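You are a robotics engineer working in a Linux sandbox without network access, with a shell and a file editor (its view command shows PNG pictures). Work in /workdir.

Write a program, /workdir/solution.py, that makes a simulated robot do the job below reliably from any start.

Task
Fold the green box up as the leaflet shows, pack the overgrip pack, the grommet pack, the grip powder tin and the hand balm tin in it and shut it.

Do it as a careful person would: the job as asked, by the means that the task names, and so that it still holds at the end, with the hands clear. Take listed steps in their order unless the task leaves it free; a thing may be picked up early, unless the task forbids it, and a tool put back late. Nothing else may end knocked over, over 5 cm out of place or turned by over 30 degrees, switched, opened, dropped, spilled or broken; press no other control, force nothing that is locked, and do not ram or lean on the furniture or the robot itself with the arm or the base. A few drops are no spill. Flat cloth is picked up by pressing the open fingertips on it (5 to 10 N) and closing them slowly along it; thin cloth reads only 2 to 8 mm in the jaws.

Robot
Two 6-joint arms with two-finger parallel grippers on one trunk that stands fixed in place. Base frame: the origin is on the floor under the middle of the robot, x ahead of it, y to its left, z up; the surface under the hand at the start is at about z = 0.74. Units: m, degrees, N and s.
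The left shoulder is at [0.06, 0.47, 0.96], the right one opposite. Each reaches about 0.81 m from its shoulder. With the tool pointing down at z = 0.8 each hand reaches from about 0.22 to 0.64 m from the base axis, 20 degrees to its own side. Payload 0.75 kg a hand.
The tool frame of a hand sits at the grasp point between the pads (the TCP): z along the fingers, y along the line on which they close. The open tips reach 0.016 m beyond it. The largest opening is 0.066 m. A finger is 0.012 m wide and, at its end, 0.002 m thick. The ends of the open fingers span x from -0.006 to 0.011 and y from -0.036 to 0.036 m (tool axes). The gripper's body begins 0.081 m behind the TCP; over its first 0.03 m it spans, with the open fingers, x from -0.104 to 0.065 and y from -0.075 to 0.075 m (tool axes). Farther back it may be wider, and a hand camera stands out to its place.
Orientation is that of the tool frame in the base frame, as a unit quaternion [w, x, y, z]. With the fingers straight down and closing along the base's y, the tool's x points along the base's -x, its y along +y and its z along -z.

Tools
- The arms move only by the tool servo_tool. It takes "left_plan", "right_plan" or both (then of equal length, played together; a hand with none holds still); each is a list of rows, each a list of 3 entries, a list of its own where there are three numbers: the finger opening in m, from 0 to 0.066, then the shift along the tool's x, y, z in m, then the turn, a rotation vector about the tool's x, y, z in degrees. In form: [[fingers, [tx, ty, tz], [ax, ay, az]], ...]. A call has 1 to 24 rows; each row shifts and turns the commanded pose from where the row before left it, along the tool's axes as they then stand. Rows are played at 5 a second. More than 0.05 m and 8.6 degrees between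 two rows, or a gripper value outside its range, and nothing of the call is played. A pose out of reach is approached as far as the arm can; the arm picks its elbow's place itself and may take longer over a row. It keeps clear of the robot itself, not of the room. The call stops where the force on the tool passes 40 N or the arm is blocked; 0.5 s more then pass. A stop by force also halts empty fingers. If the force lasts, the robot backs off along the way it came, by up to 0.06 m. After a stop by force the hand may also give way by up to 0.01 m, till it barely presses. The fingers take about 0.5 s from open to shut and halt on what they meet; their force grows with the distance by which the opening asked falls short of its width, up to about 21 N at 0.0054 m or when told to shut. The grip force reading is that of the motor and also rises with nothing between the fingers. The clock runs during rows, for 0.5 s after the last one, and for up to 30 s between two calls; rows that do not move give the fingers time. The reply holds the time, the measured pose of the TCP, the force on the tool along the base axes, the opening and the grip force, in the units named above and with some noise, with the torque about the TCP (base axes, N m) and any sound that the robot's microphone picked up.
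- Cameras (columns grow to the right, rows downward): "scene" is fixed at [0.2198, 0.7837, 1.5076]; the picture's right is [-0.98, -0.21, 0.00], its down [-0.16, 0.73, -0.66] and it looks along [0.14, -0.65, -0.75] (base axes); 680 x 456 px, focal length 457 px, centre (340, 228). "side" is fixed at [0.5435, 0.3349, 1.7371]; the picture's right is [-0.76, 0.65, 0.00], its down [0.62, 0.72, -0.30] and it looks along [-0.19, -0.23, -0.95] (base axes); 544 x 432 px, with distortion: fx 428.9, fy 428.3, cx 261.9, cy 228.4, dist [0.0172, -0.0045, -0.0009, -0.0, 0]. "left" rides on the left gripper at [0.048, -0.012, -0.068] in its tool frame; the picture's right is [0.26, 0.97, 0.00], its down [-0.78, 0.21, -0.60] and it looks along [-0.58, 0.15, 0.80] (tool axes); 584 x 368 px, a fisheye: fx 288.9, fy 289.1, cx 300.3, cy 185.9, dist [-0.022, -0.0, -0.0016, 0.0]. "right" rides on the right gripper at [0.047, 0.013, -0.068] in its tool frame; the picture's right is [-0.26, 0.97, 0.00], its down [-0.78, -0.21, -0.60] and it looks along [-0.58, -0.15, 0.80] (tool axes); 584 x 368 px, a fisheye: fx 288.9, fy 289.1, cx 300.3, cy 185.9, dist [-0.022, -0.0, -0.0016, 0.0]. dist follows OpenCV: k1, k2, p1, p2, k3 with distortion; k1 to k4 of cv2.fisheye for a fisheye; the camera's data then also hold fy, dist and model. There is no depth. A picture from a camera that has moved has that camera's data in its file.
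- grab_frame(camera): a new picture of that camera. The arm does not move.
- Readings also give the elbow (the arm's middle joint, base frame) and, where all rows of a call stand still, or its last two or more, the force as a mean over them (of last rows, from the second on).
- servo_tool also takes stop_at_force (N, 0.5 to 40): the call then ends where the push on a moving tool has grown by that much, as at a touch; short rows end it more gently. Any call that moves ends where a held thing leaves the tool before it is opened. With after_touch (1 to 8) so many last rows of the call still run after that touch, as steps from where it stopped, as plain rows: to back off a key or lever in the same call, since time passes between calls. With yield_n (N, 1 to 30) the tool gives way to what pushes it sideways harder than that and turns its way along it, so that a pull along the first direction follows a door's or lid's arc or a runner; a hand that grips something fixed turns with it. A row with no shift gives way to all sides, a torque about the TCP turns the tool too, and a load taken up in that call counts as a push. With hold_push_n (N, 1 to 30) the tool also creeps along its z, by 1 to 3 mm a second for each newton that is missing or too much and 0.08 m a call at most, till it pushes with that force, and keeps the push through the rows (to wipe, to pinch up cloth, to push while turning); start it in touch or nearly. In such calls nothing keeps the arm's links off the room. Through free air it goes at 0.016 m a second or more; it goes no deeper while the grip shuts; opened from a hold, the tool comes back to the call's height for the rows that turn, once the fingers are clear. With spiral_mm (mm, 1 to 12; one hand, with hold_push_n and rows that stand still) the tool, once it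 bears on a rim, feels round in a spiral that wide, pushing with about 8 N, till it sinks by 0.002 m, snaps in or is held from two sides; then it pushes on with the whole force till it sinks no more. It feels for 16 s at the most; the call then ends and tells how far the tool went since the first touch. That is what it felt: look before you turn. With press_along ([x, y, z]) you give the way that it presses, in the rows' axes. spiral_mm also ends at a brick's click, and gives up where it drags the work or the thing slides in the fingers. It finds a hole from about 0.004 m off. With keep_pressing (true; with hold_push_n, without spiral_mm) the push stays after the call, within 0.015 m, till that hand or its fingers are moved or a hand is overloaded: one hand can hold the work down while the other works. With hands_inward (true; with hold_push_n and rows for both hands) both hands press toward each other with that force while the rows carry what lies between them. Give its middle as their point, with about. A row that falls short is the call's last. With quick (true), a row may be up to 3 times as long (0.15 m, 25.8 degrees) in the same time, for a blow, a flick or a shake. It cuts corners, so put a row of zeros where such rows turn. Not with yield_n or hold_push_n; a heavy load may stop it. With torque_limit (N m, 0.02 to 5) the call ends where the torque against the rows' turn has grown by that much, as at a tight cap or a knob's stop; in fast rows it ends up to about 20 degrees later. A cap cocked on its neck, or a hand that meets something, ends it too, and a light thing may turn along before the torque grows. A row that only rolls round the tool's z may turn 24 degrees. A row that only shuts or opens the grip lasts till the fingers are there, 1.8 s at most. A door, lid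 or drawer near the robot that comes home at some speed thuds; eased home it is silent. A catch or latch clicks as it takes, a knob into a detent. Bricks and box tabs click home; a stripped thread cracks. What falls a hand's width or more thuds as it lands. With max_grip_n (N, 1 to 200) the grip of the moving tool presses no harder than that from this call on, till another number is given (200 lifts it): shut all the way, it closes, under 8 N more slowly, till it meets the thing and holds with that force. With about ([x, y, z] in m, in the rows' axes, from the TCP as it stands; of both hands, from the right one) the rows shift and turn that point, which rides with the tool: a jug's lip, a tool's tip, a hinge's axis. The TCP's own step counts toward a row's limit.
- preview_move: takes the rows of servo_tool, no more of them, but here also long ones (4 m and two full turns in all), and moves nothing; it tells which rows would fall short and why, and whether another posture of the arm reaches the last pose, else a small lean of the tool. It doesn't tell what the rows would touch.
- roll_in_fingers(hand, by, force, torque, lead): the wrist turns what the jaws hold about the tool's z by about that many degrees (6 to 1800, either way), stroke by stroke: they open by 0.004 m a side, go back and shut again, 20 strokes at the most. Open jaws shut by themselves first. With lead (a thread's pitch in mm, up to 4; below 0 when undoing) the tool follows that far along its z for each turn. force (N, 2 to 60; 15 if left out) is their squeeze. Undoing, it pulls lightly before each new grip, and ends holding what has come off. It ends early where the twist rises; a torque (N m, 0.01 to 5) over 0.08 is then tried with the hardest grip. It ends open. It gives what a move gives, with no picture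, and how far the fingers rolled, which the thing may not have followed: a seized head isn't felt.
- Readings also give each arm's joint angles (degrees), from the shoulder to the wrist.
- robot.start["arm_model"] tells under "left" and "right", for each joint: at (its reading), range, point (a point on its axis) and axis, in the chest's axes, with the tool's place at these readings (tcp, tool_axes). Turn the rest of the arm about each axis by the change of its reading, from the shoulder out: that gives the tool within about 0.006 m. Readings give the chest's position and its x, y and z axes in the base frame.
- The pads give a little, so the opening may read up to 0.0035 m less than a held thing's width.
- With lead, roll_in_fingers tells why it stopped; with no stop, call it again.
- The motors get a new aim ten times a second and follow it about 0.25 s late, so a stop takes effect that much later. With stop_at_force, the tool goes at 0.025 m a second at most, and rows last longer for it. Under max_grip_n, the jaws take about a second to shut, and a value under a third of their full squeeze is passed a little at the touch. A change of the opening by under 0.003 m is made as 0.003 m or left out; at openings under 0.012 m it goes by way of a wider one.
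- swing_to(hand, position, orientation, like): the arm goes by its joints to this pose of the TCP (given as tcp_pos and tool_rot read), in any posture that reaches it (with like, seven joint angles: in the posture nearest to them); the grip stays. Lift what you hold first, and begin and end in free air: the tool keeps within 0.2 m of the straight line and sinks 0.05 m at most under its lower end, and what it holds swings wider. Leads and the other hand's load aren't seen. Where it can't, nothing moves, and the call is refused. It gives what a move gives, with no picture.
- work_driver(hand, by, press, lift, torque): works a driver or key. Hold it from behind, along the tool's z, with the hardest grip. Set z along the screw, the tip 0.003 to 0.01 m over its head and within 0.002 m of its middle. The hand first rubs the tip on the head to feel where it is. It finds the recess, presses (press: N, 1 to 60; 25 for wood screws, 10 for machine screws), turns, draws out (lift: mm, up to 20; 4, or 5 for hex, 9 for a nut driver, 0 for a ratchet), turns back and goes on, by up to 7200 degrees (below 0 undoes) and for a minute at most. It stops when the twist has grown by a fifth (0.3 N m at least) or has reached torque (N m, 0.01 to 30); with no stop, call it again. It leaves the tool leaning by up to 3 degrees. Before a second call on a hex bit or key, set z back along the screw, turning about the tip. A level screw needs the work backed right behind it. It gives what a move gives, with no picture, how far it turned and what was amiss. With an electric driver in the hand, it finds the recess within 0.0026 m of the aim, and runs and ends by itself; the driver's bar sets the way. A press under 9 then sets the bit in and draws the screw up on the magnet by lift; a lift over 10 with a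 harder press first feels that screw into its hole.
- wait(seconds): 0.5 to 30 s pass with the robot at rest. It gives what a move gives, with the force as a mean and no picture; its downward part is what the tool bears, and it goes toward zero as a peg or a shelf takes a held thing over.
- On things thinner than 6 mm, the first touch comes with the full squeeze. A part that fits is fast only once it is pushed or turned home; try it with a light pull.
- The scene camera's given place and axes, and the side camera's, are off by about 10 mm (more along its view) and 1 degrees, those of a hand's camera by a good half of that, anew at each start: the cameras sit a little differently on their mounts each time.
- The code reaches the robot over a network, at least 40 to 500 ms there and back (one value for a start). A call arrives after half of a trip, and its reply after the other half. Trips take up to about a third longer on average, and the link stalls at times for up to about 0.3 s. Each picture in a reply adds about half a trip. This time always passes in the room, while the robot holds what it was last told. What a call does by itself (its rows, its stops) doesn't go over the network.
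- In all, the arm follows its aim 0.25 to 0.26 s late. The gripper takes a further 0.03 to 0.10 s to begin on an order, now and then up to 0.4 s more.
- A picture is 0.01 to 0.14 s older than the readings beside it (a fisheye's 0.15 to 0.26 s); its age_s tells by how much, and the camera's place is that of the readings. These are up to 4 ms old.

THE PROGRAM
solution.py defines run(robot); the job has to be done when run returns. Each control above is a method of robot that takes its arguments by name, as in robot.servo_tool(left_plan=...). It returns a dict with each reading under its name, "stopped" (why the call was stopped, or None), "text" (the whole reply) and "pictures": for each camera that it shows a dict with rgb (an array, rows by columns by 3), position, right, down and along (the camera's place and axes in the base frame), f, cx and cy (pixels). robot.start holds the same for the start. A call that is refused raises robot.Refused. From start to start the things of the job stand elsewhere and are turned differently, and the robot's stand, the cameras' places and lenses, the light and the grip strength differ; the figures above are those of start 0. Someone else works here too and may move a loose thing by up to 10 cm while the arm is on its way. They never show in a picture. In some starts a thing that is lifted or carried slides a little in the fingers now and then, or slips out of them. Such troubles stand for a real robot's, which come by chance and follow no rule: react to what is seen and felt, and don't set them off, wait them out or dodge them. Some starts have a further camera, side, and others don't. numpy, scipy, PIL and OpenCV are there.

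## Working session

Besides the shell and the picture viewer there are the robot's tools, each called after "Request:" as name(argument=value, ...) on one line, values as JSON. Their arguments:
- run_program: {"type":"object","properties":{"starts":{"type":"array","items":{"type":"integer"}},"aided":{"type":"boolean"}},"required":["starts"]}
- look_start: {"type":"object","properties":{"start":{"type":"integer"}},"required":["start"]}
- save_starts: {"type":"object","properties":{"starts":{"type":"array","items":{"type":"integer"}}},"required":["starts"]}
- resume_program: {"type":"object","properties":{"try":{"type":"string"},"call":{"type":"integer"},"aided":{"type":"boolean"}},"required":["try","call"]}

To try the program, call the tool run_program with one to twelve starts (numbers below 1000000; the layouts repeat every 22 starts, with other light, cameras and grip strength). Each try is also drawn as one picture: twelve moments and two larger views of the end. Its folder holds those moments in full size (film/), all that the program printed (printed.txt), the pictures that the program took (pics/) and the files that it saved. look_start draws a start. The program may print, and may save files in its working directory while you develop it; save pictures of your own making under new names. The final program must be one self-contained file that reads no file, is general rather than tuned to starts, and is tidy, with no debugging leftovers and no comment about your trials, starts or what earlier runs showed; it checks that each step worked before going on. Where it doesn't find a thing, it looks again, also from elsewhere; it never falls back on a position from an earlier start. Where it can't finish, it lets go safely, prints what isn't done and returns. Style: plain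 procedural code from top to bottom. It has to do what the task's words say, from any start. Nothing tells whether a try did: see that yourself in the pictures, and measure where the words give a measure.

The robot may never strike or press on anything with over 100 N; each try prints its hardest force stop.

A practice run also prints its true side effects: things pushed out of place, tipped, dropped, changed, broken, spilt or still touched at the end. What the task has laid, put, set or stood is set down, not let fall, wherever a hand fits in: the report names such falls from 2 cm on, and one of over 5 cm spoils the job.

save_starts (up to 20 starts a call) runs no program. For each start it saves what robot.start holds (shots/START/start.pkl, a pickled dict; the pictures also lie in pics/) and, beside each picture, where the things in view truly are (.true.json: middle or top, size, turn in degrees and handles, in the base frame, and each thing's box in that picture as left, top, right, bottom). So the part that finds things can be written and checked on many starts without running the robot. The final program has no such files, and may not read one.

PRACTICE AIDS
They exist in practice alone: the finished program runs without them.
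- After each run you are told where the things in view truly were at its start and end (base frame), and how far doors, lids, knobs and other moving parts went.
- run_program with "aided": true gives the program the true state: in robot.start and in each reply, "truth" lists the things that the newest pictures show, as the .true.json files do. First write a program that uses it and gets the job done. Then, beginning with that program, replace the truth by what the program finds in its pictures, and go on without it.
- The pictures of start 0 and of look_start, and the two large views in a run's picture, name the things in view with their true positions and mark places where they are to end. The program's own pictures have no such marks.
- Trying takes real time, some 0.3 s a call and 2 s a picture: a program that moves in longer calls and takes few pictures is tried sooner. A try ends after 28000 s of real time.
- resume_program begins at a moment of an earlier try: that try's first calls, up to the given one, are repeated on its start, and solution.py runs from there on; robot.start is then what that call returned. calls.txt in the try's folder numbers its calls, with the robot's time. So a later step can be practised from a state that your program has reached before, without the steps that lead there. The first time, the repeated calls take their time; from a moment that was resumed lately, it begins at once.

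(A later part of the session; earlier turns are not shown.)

```bash
cd /workdir && cat src/d_see.py src/e_util.py
```

```text
# ---------------------------------------------------------------- seeing

def rim_points():
    """Points along the panels' edges: panel's number, place in the flat blank, outward way, whether cut."""
    rims = []
    for number, (name, (_, _, _, outline)) in enumerate(PANELS.items()):
        corners = np.array(outline, float)
        for a, b in zip(corners, np.roll(corners, -1, 0)):
            length = np.linalg.norm(b - a)
            out = np.array([b[1] - a[1], a[0] - b[0]]) / length
            for t in np.linspace(3 / length, 1 - 3 / length, int(length / 4)):
                p = a + t * (b - a)
                if name == "inner wall" and out[1] < -0.9 and 28 < abs(p[0]) < 68:
                    if not 34 < abs(p[0]) < 62:
                        continue
                    p = p + 3 * out
                beyond = tuple(p + 0.5 * out)
                cut = all(cv2.pointPolygonTest(np.float32(o), beyond, False) < 0 for _, _, _, o in PANELS.values())
                rims.append((number, np.r_[p, 0] / 1000, np.r_[out, 0], cut))
    return [np.array(column) for column in zip(*rims)]


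RIM_PANEL, RIM_AT, RIM_OUT, RIM_CUT = rim_points()


def mount(hand, x):
    """The hand camera's place and axes in the tool frame."""
    p, R = S[hand]["mount"]
    c = x[PART[hand]]
    return p + c[18:21], turn(c[21:24]) @ R


def camera_pose(pic, x=None):
    x = S["x"] if x is None else x
    name = pic["name"]
    if name in HANDS:
        (p, R), (mp, mR) = true_pose(name, pic["q"][name], x), mount(name, x)
        p, R, c = p + R @ mp, R @ mR, x[PART["jitter"]]
    else:
        (p, R), c = given_pose(pic), x[PART[name]]
    return p + c[:3], turn(c[3:]) @ R


def tagged(pic, name):
    return dict(pic, name=name, rgb=np.float32(pic["rgb"]), q={hand: S[hand]["q"] for hand in HANDS},
                opening={hand: S[hand]["opening"] for hand in HANDS})


def picture(name):
    if name in HANDS:
        take_readings(S["robot"].wait(seconds=0.5))
    return tagged(S["robot"].grab_frame(camera=name)["pictures"][name], name)


def greenness(rgb):
    return (rgb[..., 1] - np.maximum(rgb[..., 0], rgb[..., 2] * 0.95)) / (rgb[..., 1] + rgb[..., 0] + 10.0)


def cross_cuts(pic, pose, points, along, out, reach, slack=0.0007):
    """Colours across edges, every half step from inside out, and the steps to a metre's shift of the point.

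    A step is a pixel, or close by the slack in metres.
    """
    uv = project(pic, pose, points)
    slopes = np.stack([project(pic, pose, points + 1e-5 * e) - uv for e in np.eye(3)], -1) / 1e-5
    normal = unit(np.einsum("nij,nj->ni", slopes, along))[:, ::-1] * [1, -1]
    normal *= np.where(np.einsum("ni,nij,nj->n", normal, slopes, out) < 0, -1, 1)[:, None]
    pull = np.einsum("ni,nij->nj", normal, slopes)
    step = np.maximum(1, slack * np.linalg.norm(pull, axis=1, keepdims=True))
    steps = np.arange(-reach - 5, reach + 5.1, 0.5)
    return sample(pic["rgb"], uv[:, None] + (normal * step)[:, None] * steps[:, None]), pull / step


def strongest(rise, allowed, least):
    """Offset, in steps, of the best allowed peak in each cut, and whether there is one."""
    middle = rise.shape[1] // 2
    offsets = (np.arange(rise.shape[1]) - middle) / 2
    before, after = np.roll(rise, 1, 1), np.roll(rise, -1, 1)
    peaks = allowed & (rise >= before) & (rise >= after) & (rise > least) & (abs(offsets) <= offsets[-1] - 5)
    best = (np.arange(len(rise)), (rise * peaks / (1 + 2 * (offsets / offsets[-1]) ** 2)).argmax(1))
    fine = 0.25 * (before - after)[best] / ((before - 2 * rise + after)[best] - 1e-9)
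    return offsets[best[1]] + fine, peaks[best]


def finger_edges(pic, x, reach):
    """Misses between the fingers' modelled and seen outlines, and their slopes by the estimate."""
    hand = pic["name"]
    half = pic["opening"][hand] * 500
    lines = []
    for side in (-1, 1):
        for start, way, lengths, out in (
                ((-0.8, half - 0.1, 15.3), (-0.365, 0.101, -1), np.arange(2, 56, 3), -X),
                ((8.8, half + 2.4, 15.3), (0.201, 0.428, -1), np.arange(3, 46, 3), X),
                ((-0.8, half - 0.1, 15.3), (1, 0, 0), np.arange(2, 8.1, 1.5), Z)):
            start, way = np.array(start) * [1, side, 1], np.array(way) * [1, side, 1]
            lines += [((start + s * way) / 1000, way, out) for s in lengths]
    points, along, out = map(np.array, zip(*lines))
    pose = mount(hand, x)
    colours, pull = cross_cuts(pic, pose, points, along, out, reach, 0)
    light = colours[..., 1]
    allowed = (np.roll(light, 8, 1) < 80) & (np.roll(light, -8, 1) > 65)
    miss, found = strongest(gaussian_filter1d(light, 1.5, axis=1, order=1), allowed, 3)
    H = np.zeros((len(points), len(x)))
    H[:, PART[hand]][:, 18:] = -np.c_[pull, np.radians(np.cross(points - pose[0], pull))]
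    return miss[found], H[found]


def camera_slopes(pic, x):
    """Shift and turn of the camera for a change in each part of the estimate."""
    p, R = camera_pose(pic, x)
    slopes = np.zeros((6, len(x)))
    for i in np.r_[PART[pic["name"]], PART["jitter"]]:
        p1, R1 = camera_pose(pic, x + 1e-4 * (np.arange(len(x)) == i))
        slopes[:, i] = np.r_[p1 - p, turn_of(R1 @ R.T)] / 1e-4
    return slopes


def first_hit(frames, eye, points):
    """How far along the way from the eye to each rim point, as a part of it, another panel is met."""
    nearest = np.full(len(points), np.inf)
    for number, (name, (_, _, _, outline)) in enumerate(PANELS.items()):
        origin, axes = frames[name]
        start, way = (eye - origin) @ axes, (points - eye) @ axes
        t = -start[2] / (way[:, 2] + 1e-12)
        corners = np.array(outline) / 1000
        outward = (np.roll(corners, -1, 0) - corners)[:, ::-1] * [1, -1]
        inside = ((start[:2] + t[:, None] * way[:, :2]) @ outward.T < (corners * outward).sum(1)).all(1)
        nearest = np.where(inside & (t > 0) & (RIM_PANEL != number), np.minimum(nearest, t), nearest)
    return nearest


def flutes(pic, pose, points, along, across, reach):
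    """How strongly the cut flutes of the card's edge show along cuts across it."""
    reds = np.array([cross_cuts(pic, pose, points + along * shift, along, across, reach)[0][..., 0]
                     for shift in np.linspace(-0.004, 0.004, 7)])
    ups, downs = (np.maximum(0, way * np.diff(reds, axis=0)).sum(0) for way in (1, -1))
    return gaussian_filter1d(np.minimum(ups, downs) / (reds.mean(0) + 30), 4, axis=1)


def find_rims(pic, x, reach):
    """The card's modelled edges: which should show, which do (as flutes, or as the green's end), and how far off."""
    pose, frames = camera_pose(pic, x), panel_frames(x)
    origins, axes = (np.array([frames[name][i] for name in PANELS])[RIM_PANEL] for i in (0, 1))
    points = origins + np.einsum("nij,nj->ni", axes, RIM_AT)
    out = np.einsum("nij,nj->ni", axes, RIM_OUT)
    sight, pixel = unit(pose[0] - points), np.linalg.norm(pose[0] - points, axis=1) / pic["f"]
    facing, edge_on = (axes[:, :, 2] * sight).sum(1), (out * sight).sum(1)
    face = axes[:, :, 2] * np.sign(facing)[:, None]
    along, across = np.cross(out, face), unit(out * abs(facing)[:, None] - face * edge_on[:, None])
    fluted = RIM_CUT & (abs(RIM_OUT[:, 0]) > 0.75) & (CARD * edge_on > 3 * pixel)
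    points = points + np.where(RIM_CUT[:, None], face * ~fluted[:, None], across) * CARD / 2
    clear = np.isinf(first_hit(frames, pose[0], points + across * (CARD + 1.5 * pixel)[:, None]))
    shown = (fluted | clear & (abs(facing) > 0.15)) & (first_hit(frames, pose[0], points) > 1)
    colours, pull = cross_cuts(pic, pose, points, along, across, reach)
    green, red = greenness(colours), colours[..., 0]
    allowed = (np.roll(green, 7, 1) > 0.07) & (np.roll(green, -5, 1) < 0.03) & (np.roll(red, -5, 1) > 75)
    miss, found = strongest(gaussian_filter1d(red - colours[..., 1], 1.5, axis=1, order=1), allowed, 0.8)
    if fluted.any():
        texture = flutes(pic, pose, points[fluted], along[fluted], across[fluted], reach)
        miss[fluted], found[fluted] = strongest(texture, True, 0.25)
    shown &= ((green > 0.07) | (red > 75))[:, 2 * reach + 4:2 * reach + 17].all(1) | found
    return shown, shown & found, miss, points, pull


def box_edges(pic, x, reach):
    """Misses between the card's modelled and seen edges, and their slopes by the estimate."""
    shown, found, miss, points, pull = find_rims(pic, x, reach)
    frames = panel_frames(x)
    H = -np.c_[pull, np.radians(np.cross(points - camera_pose(pic, x)[0], pull))] @ pic["slopes"]
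    H[:, :2] = pull[:, :2]
    for number, name in enumerate(PANELS):
        on = RIM_PANEL == number
        while name:
            parent, point, axis, _ = PANELS[name]
            origin, R = frames[name]
            motion = np.cross(R @ axis, points[on] - origin - R @ np.r_[point, 0] / 1000)
            H[on, INDEX.get(name, 2)] = np.radians((motion * pull[on]).sum(1))
            name = parent
    known = ~H[:, np.diag(S["P"]) > 400].any(1)
    pic["agreement"] = (found & known & (abs(miss) < 2)).sum(), (shown & known).sum()
    return miss[found & known], H[found & known]


def fit(pics, edges, reaches):
    """Correct the estimate so that modelled edges fall on seen ones."""
    forget(PART["jitter"], JITTER, 0)
    for pic in pics:
        pic["slopes"] = camera_slopes(pic, S["x"])
    root = np.linalg.cholesky(S["P"])
    u = np.zeros(len(root))
    for reach in reaches:
        miss, H = map(np.concatenate, zip(*[edges(pic, S["x"] + root @ u, reach) for pic in pics]))
        H = H @ root
        wanted = miss + H @ u
        for width in (reach, reach / 2, reach / 4, reach / 5, reach / 5):
            weight = 1 / (1 + ((wanted - H @ u) / width) ** 2) / max(1, reach / 5) ** 2
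            knowledge = np.eye(len(u)) + H.T @ (H * weight[:, None])
            u = np.linalg.solve(knowledge, H.T @ (weight * wanted))
    S["x"] = S["x"] + root @ u
    S["P"] = root @ np.linalg.solve(knowledge, root.T)


def agreement(pics):
    """The share of the card's edges that the last fit found where they should be."""
    found, shown = np.sum([pic["agreement"] for pic in pics], 0)
    return found / (shown + 15)


def search_box(pics, spread, turns):
    """Put the box, in its present shape, where it covers the most green and the least bare table."""
    frames = panel_frames(np.r_[0, 0, 0, S["x"][3:]])
    spots = np.array([frames[name][0] + frames[name][1] @ [x, y, 0] / 1000
                      for name, (_, _, _, outline) in PANELS.items()
                      for x in range(-128, 129, 32) for y in range(-176, 305, 32)
                      if cv2.pointPolygonTest(np.float32(outline), (x, y), False) > 0])
    steps = np.arange(-spread, spread, 0.008)
    places = np.stack(np.meshgrid(S["x"][0] + steps, S["x"][1] + steps, [0]), -1).reshape(-1, 1, 3)
    headings = S["x"][2] + np.arange(-turns, turns + 1, 3)
    scores = np.zeros((len(headings), len(places)))
    for pic in pics:
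        green = greenness(pic["rgb"])
        votes = np.float32(green > 0.07) - ((green < 0.03) & (pic["rgb"][..., 0] > 90))
        for score, heading in zip(scores, headings):
            score += sample(votes, project(pic, camera_pose(pic), places + spots @ turn(Z * heading).T)).sum(1)
    i, j = np.unravel_index(scores.argmax(), scores.shape)
    forget(PART["box"], [0.02, 0.02, 5], [*places[j, 0, :2], headings[i]])


def support(pics, angles, rims=True):
    """How well the pictures bear out the chosen edges when some creases stand at other angles."""
    x = S["x"].copy()
    x[[INDEX[crease] for crease in angles]] = list(angles.values())
    return sum(((found / (1 + (miss / 3) ** 2) - 0.35 * shown) * rims) @ np.linalg.norm(pull, axis=1) / 1000
               for shown, found, miss, _, pull in (find_rims(pic, x, 6) for pic in pics))


def search_crease(crease, pics):
    """Set a crease to the angle at which its panel's cut edges show best."""
    own = RIM_CUT & (RIM_PANEL == list(PANELS).index(crease))
    least = -15 if "ear" in crease else max(-15, min(angle(crease), 90) - 40)
    best = max(np.arange(least, 106, 2.5), key=lambda a: support(pics, {crease: a}, own) - 0.03 * abs(a - angle(crease)))
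    forget(INDEX[crease], 4, best)


def locate(pics, creases=()):
    """Fit the box to fixed cameras' pictures and, last, a hand's; the creases named may be at any angle."""
    for crease in creases:
        forget(INDEX[crease], 30)
    for views, reaches in ((pics[:-1], (16, 10, 6, 3)), (pics, (12, 6, 4))):
        forget(PART["box"], [0.01, 0.01, 3])
        fit(views, box_edges, reaches)
    loosen(PART["creases"], [0 if locked(name) else min(1.5, 0.03 * abs(angle(name))) for name in CREASES])
    for crease in creases:
        search_crease(crease, pics)
    for views, reaches in ((pics, (5, 3)), (pics[-1:], (5, 3))):
        loosen(PART["box"], [0.001, 0.001, 0.1])
        fit(views, box_edges, reaches)


def likeness(name, rgb):
    """How much each pixel looks like a thing's colour."""
    logs = np.log(rgb + 10)
    if name == "board":
        return 4 * (logs[..., 0] - logs[..., 1]).clip(0, None)
    if name not in TINT:
        return (2 * logs.min(-1) - logs.max(-1)).clip(4, None)
    hue, saturation, value = cv2.split(cv2.cvtColor(rgb, cv2.COLOR_RGB2HSV))
    middle, spread, least = TINT[name]
    bleached = rgb[..., 1] > 235
    return np.float32((abs(hue - middle) < spread) & (saturation > least - 0.45 * least * bleached) & (value > 30))


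def outline_of(name):
    """Points round a thing's foot, and the outward way at each."""
    length, width, _ = np.array(SIZE[name]) / 1000
    if "tin" in name:
        out = np.array([turn(Z * a)[:, 0] for a in range(0, 360, 18)])
        return out * length / 2, out
    out = np.repeat([X, Y, -X, -Y], 5, 0)
    return (out + np.cross(Z, out) * np.tile(np.linspace(-0.8, 0.8, 5), 4)[:, None]) * [length, width, 0] / 2, out


def spot(name, pics, place, spread):
    """Search round a place for a thing: its foot's middle, its heading, and how clearly it stands out."""
    rim, out = outline_of(name)
    views = [(pic, camera_pose(pic), likeness(name, pic["rgb"])) for pic in pics]
    heading, turns = 0, 90 * ("tin" not in name)
    for step in (0.008, 0.003, 0.001):
        shifts = np.arange(-spread, spread + 1e-6, step)
        places = place + np.stack(np.meshgrid(shifts, shifts, [0]), -1).reshape(-1, 1, 3)
        stride = atan(step * 2000, max(SIZE[name]))
        headings = heading + np.linspace(-turns, turns, int(2 * turns / stride) + 1)
        scores = np.zeros((len(views), len(headings), len(places)))
        for (pic, pose, image), rows in zip(views, scores):
            for row, h in zip(rows, headings):
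                foot, way = places + rim @ turn(Z * h).T, out @ turn(Z * h).T * (0.0008 + step / 2)
                top = foot + Z * SIZE[name][2] / 1000
                skyline = np.where(((pose[0] - foot) * way).sum(-1, keepdims=True) > 0, foot, top)
                inner, outer = (sample(image, project(pic, pose, p)) for p in (top - way, skyline + way))
                row += np.tanh(2 * (inner - outer)).mean(1)
        scores = scores.max(0)
        i, j = np.unravel_index(scores.argmax(), scores.shape)
        place, heading, spread, turns = places[j, 0], headings[i], 1.5 * step, min(turns, 2 * stride)
    weights = np.exp(40 * scores) / np.exp(40 * scores).sum()
    return weights.sum(0) @ places[:, 0], weights.sum(1) @ headings, scores.max()


def begin(robot):
    S.clear()
    S.update(robot=robot, left={}, right={}, x=np.r_[0.4, 0.15, np.zeros(81)])
    S["P"] = np.diag([0.03, 0.03, 5] + [0.05] * 14 + ARM_DOUBT * 2 + CAMERA_DOUBT * 2 + JITTER) ** 2
    S["fixed"] = [name for name in ("scene", "side") if name in robot.start["pictures"]]
    take_readings(robot.start)
    for hand in HANDS:
        (p, R), (cp, cR) = forward(hand, S[hand]["q"]), given_pose(robot.start["pictures"][hand])
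        S[hand]["mount"] = (R.T @ (cp - p), R.T @ cR)
        restart_command(hand, 0.008, 0.008)


# ---------------------------------------------------------------- basic moves

def attitude(heading, pitch=0.0, roll=0.0, twist=0.0):
    """Tool axes: pointing down, then pitched towards a heading and rolled (fingertips to its left)."""
    return turn(Z * heading) @ turn(X * roll) @ turn(-Y * pitch) @ turn(Z * twist) @ DOWN


def bearing(hand, point):
    return atan(*(point - SHOULDER[hand])[1::-1])


def tool(lean_x, lean_y, twist=0.0):
    """Tool axes on the box: fingertips leaning towards its x and y, closing along its y but for the twist."""
    return box_axes() @ turn(X * lean_y) @ turn(-Y * lean_x) @ turn(Z * twist) @ DOWN


def finger(point, axes, side, gap, push=(0, 0, 0)):
    """The aim that puts the inner edge of one fingertip (0: the middle between both) at a point of the box."""
    return at(*point) - side * axes[:, 1] * gap / 2000, axes, gap / 1000, box_axes() @ push


def easiest(hand, aims_for, choices, spare=2):
    """The first of the choices whose aims the hand reaches with ease, else the best."""
    return max(choices, key=lambda choice: min(spare, *[room(hand, aim) for aim in aims_for(choice)]))


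def hover(hand, point, pitch=0.0, roll=0.0, twist=0.0):
    """The open hand's aim at a point, or as near to it and its tilt as the arm reaches with ease."""
    heading, span = bearing(hand, point), np.linalg.norm((point - SHOULDER[hand])[:2])
    shifts = sorted((s for s in np.arange(-0.3, 0.3, 0.02) if span + s > 0.22), key=abs)

    def aim_at(choice):
        share, shift = choice
        return point + shift * turn(Z * heading)[:, 0], attitude(heading, share * pitch, share * roll, twist), OPEN, 0 * Z

    choices = [(share, shift) for share in (1, 0.6, 0) for shift in shifts]
    return aim_at(easiest(hand, lambda choice: [aim_at(choice)], choices, 5))


def raised(aim, height, opening=None):
    return aim[0] + Z * height / 1000, aim[1], aim[2] if opening is None else opening / 1000, np.zeros(3)


def fly(hand, aim, height):
    """Rise to a height in mm over the table, cross to above the aim and come down to it."""
    here = S[hand]["aim"]
    up, over = (raised(a, max(0, height - in_box(a[0])[2])) for a in (here, aim))
    midway = sum(joints_for(hand, a[0] - a[1] @ TIP, a[1]) for a in (up, over)) / 2
    move(hand, up, ((up[0] + over[0]) / 2, true_pose(hand, midway)[1]), over, step=0.035)
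    if over[0][2] > aim[0][2]:
        move(hand, raised(aim, 0), step=0.02)


def pause(seconds):
    take_readings(S["robot"].wait(seconds=seconds))


def check_arrival(hand, what):
    if np.linalg.norm(tip_pose(hand)[0] - S[hand]["aim"][0]) > 0.014:
        raise Setback(f"{what} is caught")


def lift_off(hand, height=40):
    move(hand, raised(S[hand]["aim"], 3), raised(S[hand]["aim"], height), step=0.015)


def clear(hand):
    """Take a hand up and out of the other one's way."""
    place = np.array([0.36, 0.4 if hand == "left" else -0.3, TABLE + 0.2])
    fly(hand, hover(hand, place), 110)


def recover(hand, wider=0.016):
    """After a setback: let go, draw the hand back and up, and find its command again."""
    S[hand]["load"] = 0
    tip, axes = tip_pose(hand)
    loose = (tip + 0.004 * Z, axes, min(OPEN, S[hand]["opening"] + wider), 0 * Z)
    for aims in ([loose] * 3, [(tip - 0.03 * axes[:, 2],)], [(tip - 0.05 * axes[:, 2] + 0.04 * Z,)]):
        with suppress(Setback):
            move(hand, *aims, step=0.008, free=False, max_grip_n=200)
    with suppress(S["robot"].Refused):
        swing(hand, *tip_pose(hand))


@contextmanager
def attempt(*hands, wider=0.016):
    """Let a step fail without ending the job."""
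    try:
        yield
    except Setback as e:
        tell(f'SETBACK {e}')
        for hand in hands:
            recover(hand, wider)


# ---------------------------------------------------------------- looking

def pictures(hand):
    return [picture(name) for name in (*S["fixed"], hand)]


def glance(hand, creases, least=0.55):
    """Find the box anew from where the hand is; tell whether the pictures bear the result out."""
    pics, before, results = pictures(hand), (S["x"], S["P"]), []
    for spread, turns in ((0, 0), (0.05, 21), (0.18, 60)):
        S["x"], S["P"] = map(np.copy, before)
        if spread:
            search_box(pics, spread, turns)
        locate(pics, creases)
        results.append((agreement(pics), S["x"], S["P"]))
        if agreement(pics) > 0.78:
            break
    share, S["x"], S["P"] = max(results + [(least, *before)], key=lambda result: result[0])
    tell_look(results, pics)
    return share > least


def look(*creases, over):
    """Find the box and the named creases' angles, with the left hand over a place on it."""
    x, y = over
    for point, least in ((at(x, y, 110), 0.7), (at(x / 2, y / 2, 190), 0.66), (at(x / 2 - 60, y / 2, 250), 0.55)):
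        fly("left", hover("left", point, 0, 0, S["x"][2] - bearing("left", point)), 100)
        if glance("left", creases, least):
            return
        creases = [name for name in CREASES if name in creases or angle(name) > 10 and not locked(name)]
    raise RuntimeError("the box is not to be found")


def search_table(name):
    """Look for a loose thing all over the table, from one place after another."""
    for x, y, least in ((0.29, -0.23, 0.7), (0.33, -0.06, 0.65), (0.3, -0.4, 0.6), (0.22, -0.15, 0.5)):
        fly("right", hover("right", np.array([x, y, TABLE + 0.2]), -18), 110)
        place, heading, clearness = spot(name, pictures("right"), np.array([0.45, -0.1, TABLE + 0.005]), 0.33)
        if clearness > (0.45 if name == "board" else least):
            S[name] = place, heading
            return
    raise RuntimeError(f"the {name} is not to be found")


def find_blank():
    """Find the fingers in the hands' pictures, and the flat blank in all."""
    pics = [tagged(pic, name) for name, pic in S["robot"].start["pictures"].items()]
    for pic in pics:
        if pic["name"] in HANDS:
            fit([pic], finger_edges, (40, 25, 12, 6, 3, 3))
            swing(pic["name"], forward(pic["name"], S[pic["name"]]["q"])[0], DOWN)
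    before = S["x"], S["P"]
    for x, y in ((0.38, 0.3), (0.3, 0.2), (0.45, 0.2)):
        S["x"], S["P"] = map(np.copy, before)
        search_box(pics, 0.24, 75)
        for pic in sorted(pics, key=lambda pic: pic["name"] in HANDS):
            fit([pic], box_edges, (25, 15, 8, 4, 3))
        if agreement(pics) > 0.75:
            return
        clear("right")
        fly("left", hover("left", np.array([x, y, TABLE + 0.28])), 0)
        pics = pictures("left")
    raise RuntimeError("the box is not to be found")


def calibrate(hand):
    """Learn an arm's true geometry by looking at the blank from several sides."""
    way = 1 if hand == "left" else -1
    for x, y, z, pitch, roll, twist in ((0, 110, 110, -5, 0, -70), (-30, 100, 80, 25, 10, -30), (-30, 80, 90, 0, 0, 70),
                                        (-20, 120, 80, 35, -10, 50), (0, 100, 70, 5, 0, 0)):
        fly(hand, hover(hand, at(x, way * y, z), pitch + 5 * (way < 0), way * roll, way * twist), 0)
        pics = [picture("scene"), picture(hand)]
        fit(pics[1:], finger_edges, (4, 3))
        before = S["x"].copy(), S["P"].copy()
        fit(pics, box_edges, (25, 12, 6, 3, 3))
        tell_look([], pics)
        if agreement(pics) < 0.6:
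            S["x"], S["P"] = before
            glance(hand, ())
```

```bash
cd /workdir && cat src/g_lock.py src/h_pack.py src/j_main.py; cat dev/main.py
```

```text
# ---------------------------------------------------------------- the front wall

def on_panel(panel, x, reach, *angles, off=3.5):
    """Place, in the box's axes, of a point on a panel's outside when the creases that lead to it stand so."""
    state, name = S["x"].copy(), panel
    for value in angles[::-1]:
        state[INDEX[name]], name = value, PANELS[name][0]
    origin, axes = panel_frames(state)[panel]
    crease = PANELS[panel][1][1]
    return in_box(origin + axes @ [x, crease + reach * np.sign(crease), -off] / 1000)


def prod(point, push=(0, 0, 0), gap=0, aside=-10):
    """The aim of the right hand that reaches in from the front, one finger above the other."""
    span = np.linalg.norm((at(*point) - SHOULDER["right"])[:2])
    pitch = np.interp(span, (0.5, 0.6, 0.66, 0.74), (27, 36, 44, 57))
    return finger(point, attitude(bearing("right", at(*point)) + aside, pitch, 0, -90), -1, gap, push)


def stand_by():
    """Hold the right hand ready before the box, out of the left one's way."""
    fly("right", (np.array([0.33, -0.17, TABLE + 0.13]), attitude(65, 20), OPEN, 0 * Z), 110)


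def raise_front():
    """Pin the floor, and plough the front wall up with the right hand until the inner wall lies level."""
    def plough(wall, inner, reach, force):
        push = force * np.array([0, sin(wall + inner), cos(wall + inner)])
        return prod(on_panel("inner wall", -56, reach, wall, 9, inner), push)

    rest, inner = angle("front wall"), 50
    start = [(0, 5, 36, 0), (0, 50, 8, 2)]
    if rest > 25:
        inner = max(50, slope("inner wall"))
        start = [(rest, inner, 13, 0), (rest, inner, 13, 5)]
    reach, force = start[-1][2:]
    rise = [(wall, inner, reach, force + 1) for wall in np.linspace(rest + 10, 85, 6)] + [(92, inner, reach + 1, 6)]
    over = [(92, inner + 8, 14, 6), (92, max(75, inner + 12), 19, 6)]
    land("left", finger((0, 25, 3.5), tool(0, -20), 0, 0, -22 * Z))
    fly("right", prod(on_panel("inner wall", -56, 13, rest, 9, inner, off=25) if rest > 25 else (-56, -195, 12)), 70)
    for stages, step, seconds in ((start + rise, 0.006, 6), (over, 0.003, 2)):
        move("right", *[plough(*stage) for stage in stages], step=step, free=False)
        pause(seconds)
        tell('roof', 'right')
    lift_off("left", 95)


def roller(y, z, gap, force=0):
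    """The left hand's aim astride the front wall, with its inner fingertip at a place."""
    return finger((52, y, z), tool(-5, 0), 1, gap, -force * Z)


def roll_inner():
    """Roll the inner wall down with the left hand and pinch it to the front wall, at its foot if need be."""
    def rolling(dip):
        return roller(40 * cos(dip) - 70, 57 - 40 * sin(dip), 40 * cos(dip) + 9, 4 * cos(dip))

    move("left", roller(-45, 98, 66))
    move("left", roller(-45, 62, 66), roller(-45, 49, 62, 5), roller(-42, 43, 41, 5), step=0.004, free=False)
    tell('both', 'left'); shot('both', (180, 10, .3))
    lift_off("right", 35)
    move("left", *map(rolling, range(36, 83, 9)), roller(-71, 17, 0), roller(-73, 17, 0), step=0.003, free=False)
    tell('rolled', 'left'); shot('both', (180, 10, .3))
    for gap in (35, 30, 35):
        if S["left"]["opening"] > 0.014:
            move("left", roller(gap - 79, 17, gap), roller(gap - 79, 7, gap), step=0.004, free=False)
            move("left", roller(-52, 7, 27), roller(-71, 7, 0), roller(-73, 7, 0), step=0.003, free=False)
            tell('pinched', 'left')
    if not 0.0065 < S["left"]["opening"] < 0.014:
        raise Setback("the inner wall is not down")
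    S["x"][:2] = at(0, in_box(tip_pose("left")[0])[1] + 73, 0)[:2]
    move("left", roller(-73, in_box(S["left"]["aim"][0])[2], 0), free=False)


def grip(hand, gap):
    move(hand, *[(None, None, gap / 1000)] * 3, free=False)


def tow_front(least):
    """Draw the box by its front wall towards the right hand."""
    grip("left", 0)
    stand_by()
    drag("left", clear_of_board(0.37, least, 92))


def press_tabs():
    """Press on the wall's fold while the left hand draws the tabs over their slots and lets them sink."""
    fly("right", prod((-50, -61, 80)), 100)
    move("right", prod((-50, -61, 64)), step=0.008)
    grip("left", 9.5)
    for force, gap in ((19, 0), (25, 0), (30, 9.5), (33, 11), (36, 9.5), (38, 12)):
        move("right", *[prod((-50, -61, 56), (0, force / 5, -force))] * 4, step=0.002, free=False)
        if gap and S["clicks"] < 2:
            grip("left", 0)
            grip("left", gap)
        tell(f'press {force}', 'right', 'left')
        if S["clicks"] >= 2:
            break
    move("right", raised(S["right"]["aim"], 6), raised(S["right"]["aim"], 24), step=0.004, free=False)
    move("right", prod((-56, -110, 105)))


def lock_front():
    S["clicks"] = 0
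    for _ in range(5):
        if angle("front wall") < 20:
            fold("inner wall", 39, home=FOR_FRONT)
        for sx in FLANK:
            square_side(sx, 82)
        tow(*FOR_FRONT)
        save('inner')
        with attempt("left", "right", wider=0.05):
            if angle("front wall") < 80:
                raise_front()
            roll_inner()
            for _ in range(3):
                if S["clicks"] < 2:
                    tow_front(0.2)
                    with attempt("right"):
                        press_tabs()
            tow_front(0.11)
            move("left", roller(-45, 14, 56), roller(-45, 14, 56), roller(-45, 75, 56), step=0.015)
        stand_by()
        if S["clicks"] >= 2:
            for crease, value in LOCKED.items():
                forget(INDEX[crease], 0.3, value)
            look(over=(0, 0))
            return
        look("front wall", "inner wall", "left side", "right side", over=(0, -60))
    raise RuntimeError("the front wall does not lock")


# ---------------------------------------------------------------- packing

def grasp(hand, name):
    """The open hand's aim round one of the goods, across its width."""
    place, heading = S[name]
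    turns = range(0, 360, 30 if "tin" in name else 180)
    headings = sorted((heading + t for t in turns), key=lambda h: abs(wrap(h - bearing(hand, place))))
    choices = [(h, pitch, roll) for roll in (0, 8, -8, 14, -14) for pitch in (8, 0, 16, 24, 32, 40) for h in headings]

    def aim_at(choice):
        return footing(place) + 0.007 * Z, attitude(*choice), OPEN, 0 * Z

    return aim_at(easiest(hand, lambda choice: [aim_at(choice), raised(aim_at(choice), 70)], choices))


def berth(hand, slot, most):
    """The aim that sets a held thing on the box's floor, with the hand pitched no more than it has to be."""
    def aim_at(pitch):
        return finger((*slot, 10), tool(0, pitch, 90) if hand == "right" else tool(0, -pitch, -90), 0, 0)

    return aim_at(easiest(hand, lambda pitch: [aim_at(pitch)], range(0, most + 1, 2), 0))


def inside(place):
    return (abs(in_box(place)[:2]) < (80, 70)).all()


def footing(place):
    """A place, at the height of what lies under it."""
    middle, heading = S["board"]
    on_board = (abs((place - middle) @ turn(Z * heading)) * 2000 < SIZE["board"])[:2].all()
    return np.r_[place[:2], TABLE + (CARD if inside(place) else on_board * SIZE["board"][2] / 1000)]


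def sight(hand, name):
    """Look at one of the goods from above; tell whether it lies about where it was thought to."""
    (place, heading), (tip, axes, opening, push) = S[name], grasp(hand, name)
    fly(hand, (tip - 0.045 * axes[:, 2] + 0.04 * Z, axes, opening, push), 90)
    seen, turned, clearness = spot(name, [picture(hand)], footing(place), 0.04)
    tell_spot(name, seen, turned, clearness)
    if clearness < 0.6:
        clear("left")
        search_table(name)
        return False
    S[name] = footing(seen), turned
    return np.linalg.norm(seen - place) < 0.015 and abs(wrap(turned - heading, 180)) < 20


def pick(hand, name):
    width = SIZE[name][1]
    around = raised(grasp(hand, name), 0, min(66, width + 22))
    fly(hand, around, 60)
    shut = raised(around, 0, 0)
    move(hand, *[shut] * 7, free=False, max_grip_n=8)
    tell('gripped', hand)
    if abs(S[hand]["opening"] * 1000 - width) > 6:
        raise Setback(f"the {name} is not in the hand")
    S[hand]["load"] = width / 1000
    move(hand, raised(shut, 5), raised(shut, 35), step=0.012, free=False)


def set_down(hand, name, aim):
    fly(hand, raised(aim, 14), 80 if hand == "right" else 0)
    move(hand, aim, step=0.003, free=False)
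    S[hand]["load"], S[name] = 0, (footing(aim[0]), S["x"][2] + 90)
    loose = raised(aim, 0, S[hand]["opening"] * 1000 + 9)
    away = aim[0] - 0.03 * aim[1][:, 2]
    move(hand, loose, loose, (away,), (away + 0.05 * Z,), step=0.01, max_grip_n=200)


def stow(name):
    """Put one of the goods in its place; the left hand takes over where the right one falls short."""
    slot = SLOT[name]
    for round_ in range(14):
        aim = berth("right", slot, 22 if slot[1] > 0 else 32)
        direct = room("right", aim) > -1
        hand = "left" if inside(S[name][0]) and not direct else "right"
        clear("left" if hand == "right" else "right")
        with attempt(hand):
            if not sight(hand, name):
                continue
            if np.linalg.norm(in_box(S[name][0])[:2] - slot) < 9 + round_:
                return
            pick(hand, name)
            if hand == "left":
                aim = berth("left", slot, 10)
            elif not direct:
                aim = berth("right", (slot[0], -18), 34)
            set_down(hand, name, aim)
    raise RuntimeError(f"the {name} does not go in")


def pack():
    for name in SLOT:
        if name not in S:
            clear("left")
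            search_table(name)
        stow(name)


# ---------------------------------------------------------------- the job

def survey():
    find_blank()
    for hand, other in (HANDS, HANDS[::-1]):
        move(other, ([0.3, SHOULDER[other][1] * 0.9, 1.0], attitude(0)), step=0.04)
        calibrate(hand)
    search_table("board")
    clear("right")


STEPS = ((survey, "finding the things"), (fold_sides, "raising the sides"), (fold_ears, "turning the ears in"),
         (lock_front, "locking the front wall"), (fold_lid_flaps, "folding the lid's flaps"),
         (pack, "packing the goods"), (shut_lid, "shutting the lid"))


def run(robot):
    begin(robot)
    for number, (step, _) in enumerate(STEPS):
        try:
            step()
        except (RuntimeError, robot.Refused) as trouble:
            for hand in HANDS:
                recover(hand)
            print(f"Stopped: {trouble}. Not done: {', '.join(words for _, words in STEPS[number:])}.")
            return

def tell_look(results,pics):
    s=' '.join('%.2f'%r[0] for r in results)+' '+' '.join('%d/%d'%p['agreement'] for p in pics)
    if 'green box' in TRUTH:
        s+=' err '+vs((S['x'][:3]-true_box())*[1e3,1e3,1])+' '+' '.join(f"{SHORT[n]}~{angle(n):.0f}({TRUTH[n]['now']:.0f})" for n in CREASES if n in TRUTH and abs(angle(n)-TRUTH[n]['now'])>4.5)
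    else: s+=' at '+vs(S['x'][:3]*[1e3,1e3,1])+' '+vs(S['x'][3:17])
    tell('look '+s)
def tell_spot(n,p,h,c):
    s=f'spot {n} {c:.2f} in {vs(in_box(p))}'
    if n in TRUTH: s+=f" err {vs((p-TRUTH[n]['centre'])*1e3+[0,0,10])} {wrap(h-TRUTH[n]['yaw'],180):.0f}"
    tell(s)
def run(robot):
    names=[f.__name__ for f,_ in STEPS]; k=0
    if FROM: load(robot,f'/workdir/runs/{FROM[0]}/{FROM[1]}.pkl'); k=names.index(FROM[2])
    else: begin(robot)
    for f,_ in STEPS[k:]:
        f(); save(f.__name__)
        if f.__name__==UNTIL: break
    print('DONE')
```

```bash
cd /workdir && ./lg 057_start35 583 665 | fold -w 3000; echo; ./lg 057_start35 0 60 | fold -w 3000; echo; ./lg 057_start34 640 1033 | fold -w 4000
```

```text
[583] look 0.94 err 4,-1,-0: RW=95  [593] spot overgrip pack 0.79 in 82,-316,-0 err 9,-0,-8 0:  [596] gripped: |r miss 4,-1,3 g46/3 F -4,-6,15  [596] SETBACK the overgrip pack is not in the hand:  [604] spot overgrip pack 0.81 in 87,-324,0 err 9,-1,-8 -0:  [607] gripped: |r miss 4,-2,4 g46/3 F -5,-10,14  [616] spot overgrip pack 0.96 in -31,-26,3 err 4,-1,-1 0:  [619] gripped: |l miss -2,0,-3 g39/7 F 3,-3,4  [627] spot overgrip pack 0.95 in -30,32,3 err 4,-0,0 0:  [637] spot grommet pack 0.82 in 13,-355,0 err 8,-0,-8 1:  [640] gripped: |r miss 2,-1,3 g44/4 F -5,-9,20  [640] SETBACK the grommet pack is not in the hand:  [648] spot grommet pack 0.82 in 17,-363,0 err 9,-1,-8 -0:  [651] gripped: |r miss 4,-1,4 g43/5 F 0,-4,19  [651] SETBACK the grommet pack is not in the hand:  [659] spot grommet pack 0.90 in 21,-370,-0 err 9,-2,-8 0:  [662] gripped: |r miss 2,-2,3 g53/6 F -5,-8,24  [662] SETBACK the grommet pack is not in the hand:  

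[7] look err 1,-0,-0: x=311 y=163 yaw=20  [11] look err 1,-1,-0:  [15] look err -0,-1,-0:  [19] look err -0,-1,-0:  [23] look err -0,-1,-0:  [28] look err 1,0,-0:  [32] look err 1,0,-0:  [36] look err 1,0,-0:  [40] look err 1,0,-0:  [44] look err 1,0,-0:  [55] rocked: RS=50 x=308 |l miss 1,-0,1 g55/2 F 3,-4,20  

[640] look 0.76 0.76 0.76 err 3,-2,-0 T~77(88) I~100(92): RW=96  [650] spot overgrip pack 0.91 in 201,-184,8 err 2,-4,-0 0:  [653] gripped: |r miss -2,0,-3 g39/8 F 9,7,4  [662] spot overgrip pack 0.60 in -32,-17,3 err 1,-1,-0 -1:  [687] spot overgrip pack 0.62 in -33,-16,3 err 0,-1,0 -1:  [690] gripped: |l miss -2,1,-2 g39/9 F 0,-0,6  [698] spot overgrip pack 0.60 in -30,30,3 err 1,-1,0 -2:  [723] spot overgrip pack 0.54 in -30,30,3 err 1,-1,-0 -1:  [748] spot overgrip pack 0.56 in -30,30,3 err 1,-1,0 0:  [773] spot overgrip pack 0.59 in -30,30,3 err 1,-1,0 0:  [798] spot overgrip pack 0.54 in -31,30,3 err 1,-1,-0 -0:  [823] spot overgrip pack 0.59 in -30,30,3 err 1,-1,-0 -1:  [848] spot overgrip pack 0.59 in -30,30,3 err 1,-1,0 -1:  [873] spot overgrip pack 0.56 in -30,30,3 err 1,-1,-0 -0:  [898] spot overgrip pack 0.60 in -30,30,3 err 1,-1,0 1:  [923] spot overgrip pack 0.57 in -30,30,3 err 1,-1,-0 0:  [948] spot overgrip pack 0.62 in -31,30,3 err 0,-1,-0 -0:  [958] spot grommet pack 0.96 in 222,-260,8 err 1,-3,0 -0:  [961] gripped: |r miss -3,-1,-4 g34/9 F -9,-8,3  [970] spot grommet pack 0.96 in 30,-17,3 err 1,-3,-0 -1:  [973] gripped: |l miss -1,0,-2 g34/9 F 0,1,5  [981] spot grommet pack 0.96 in 30,30,3 err 1,-2,0 -1:  [991] spot grip powder tin 0.96 in 98,-210,8 err 0,-3,-0 82:  [994] gripped: |r miss -1,-3,-3 g43/9 F -8,-10,4  [1003] spot grip powder tin 0.96 in -32,-24,3 err 2,-3,-0 29:  [1007] spot grip powder tin 0.96 in -32,-24,3 err 2,-3,-0 29:  [1017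] spot hand balm tin 0.96 in 120,-286,8 err 1,-3,-0 82:  [1020] gripped: |r miss -1,0,-1 g39/6 F 5,4,6  [1029] spot hand balm tin 0.96 in 29,-23,3 err 2,-3,0 31:  [1033] spot hand balm tin 0.96 in 29,-23,3 err 2,-3,-0 31:  
```

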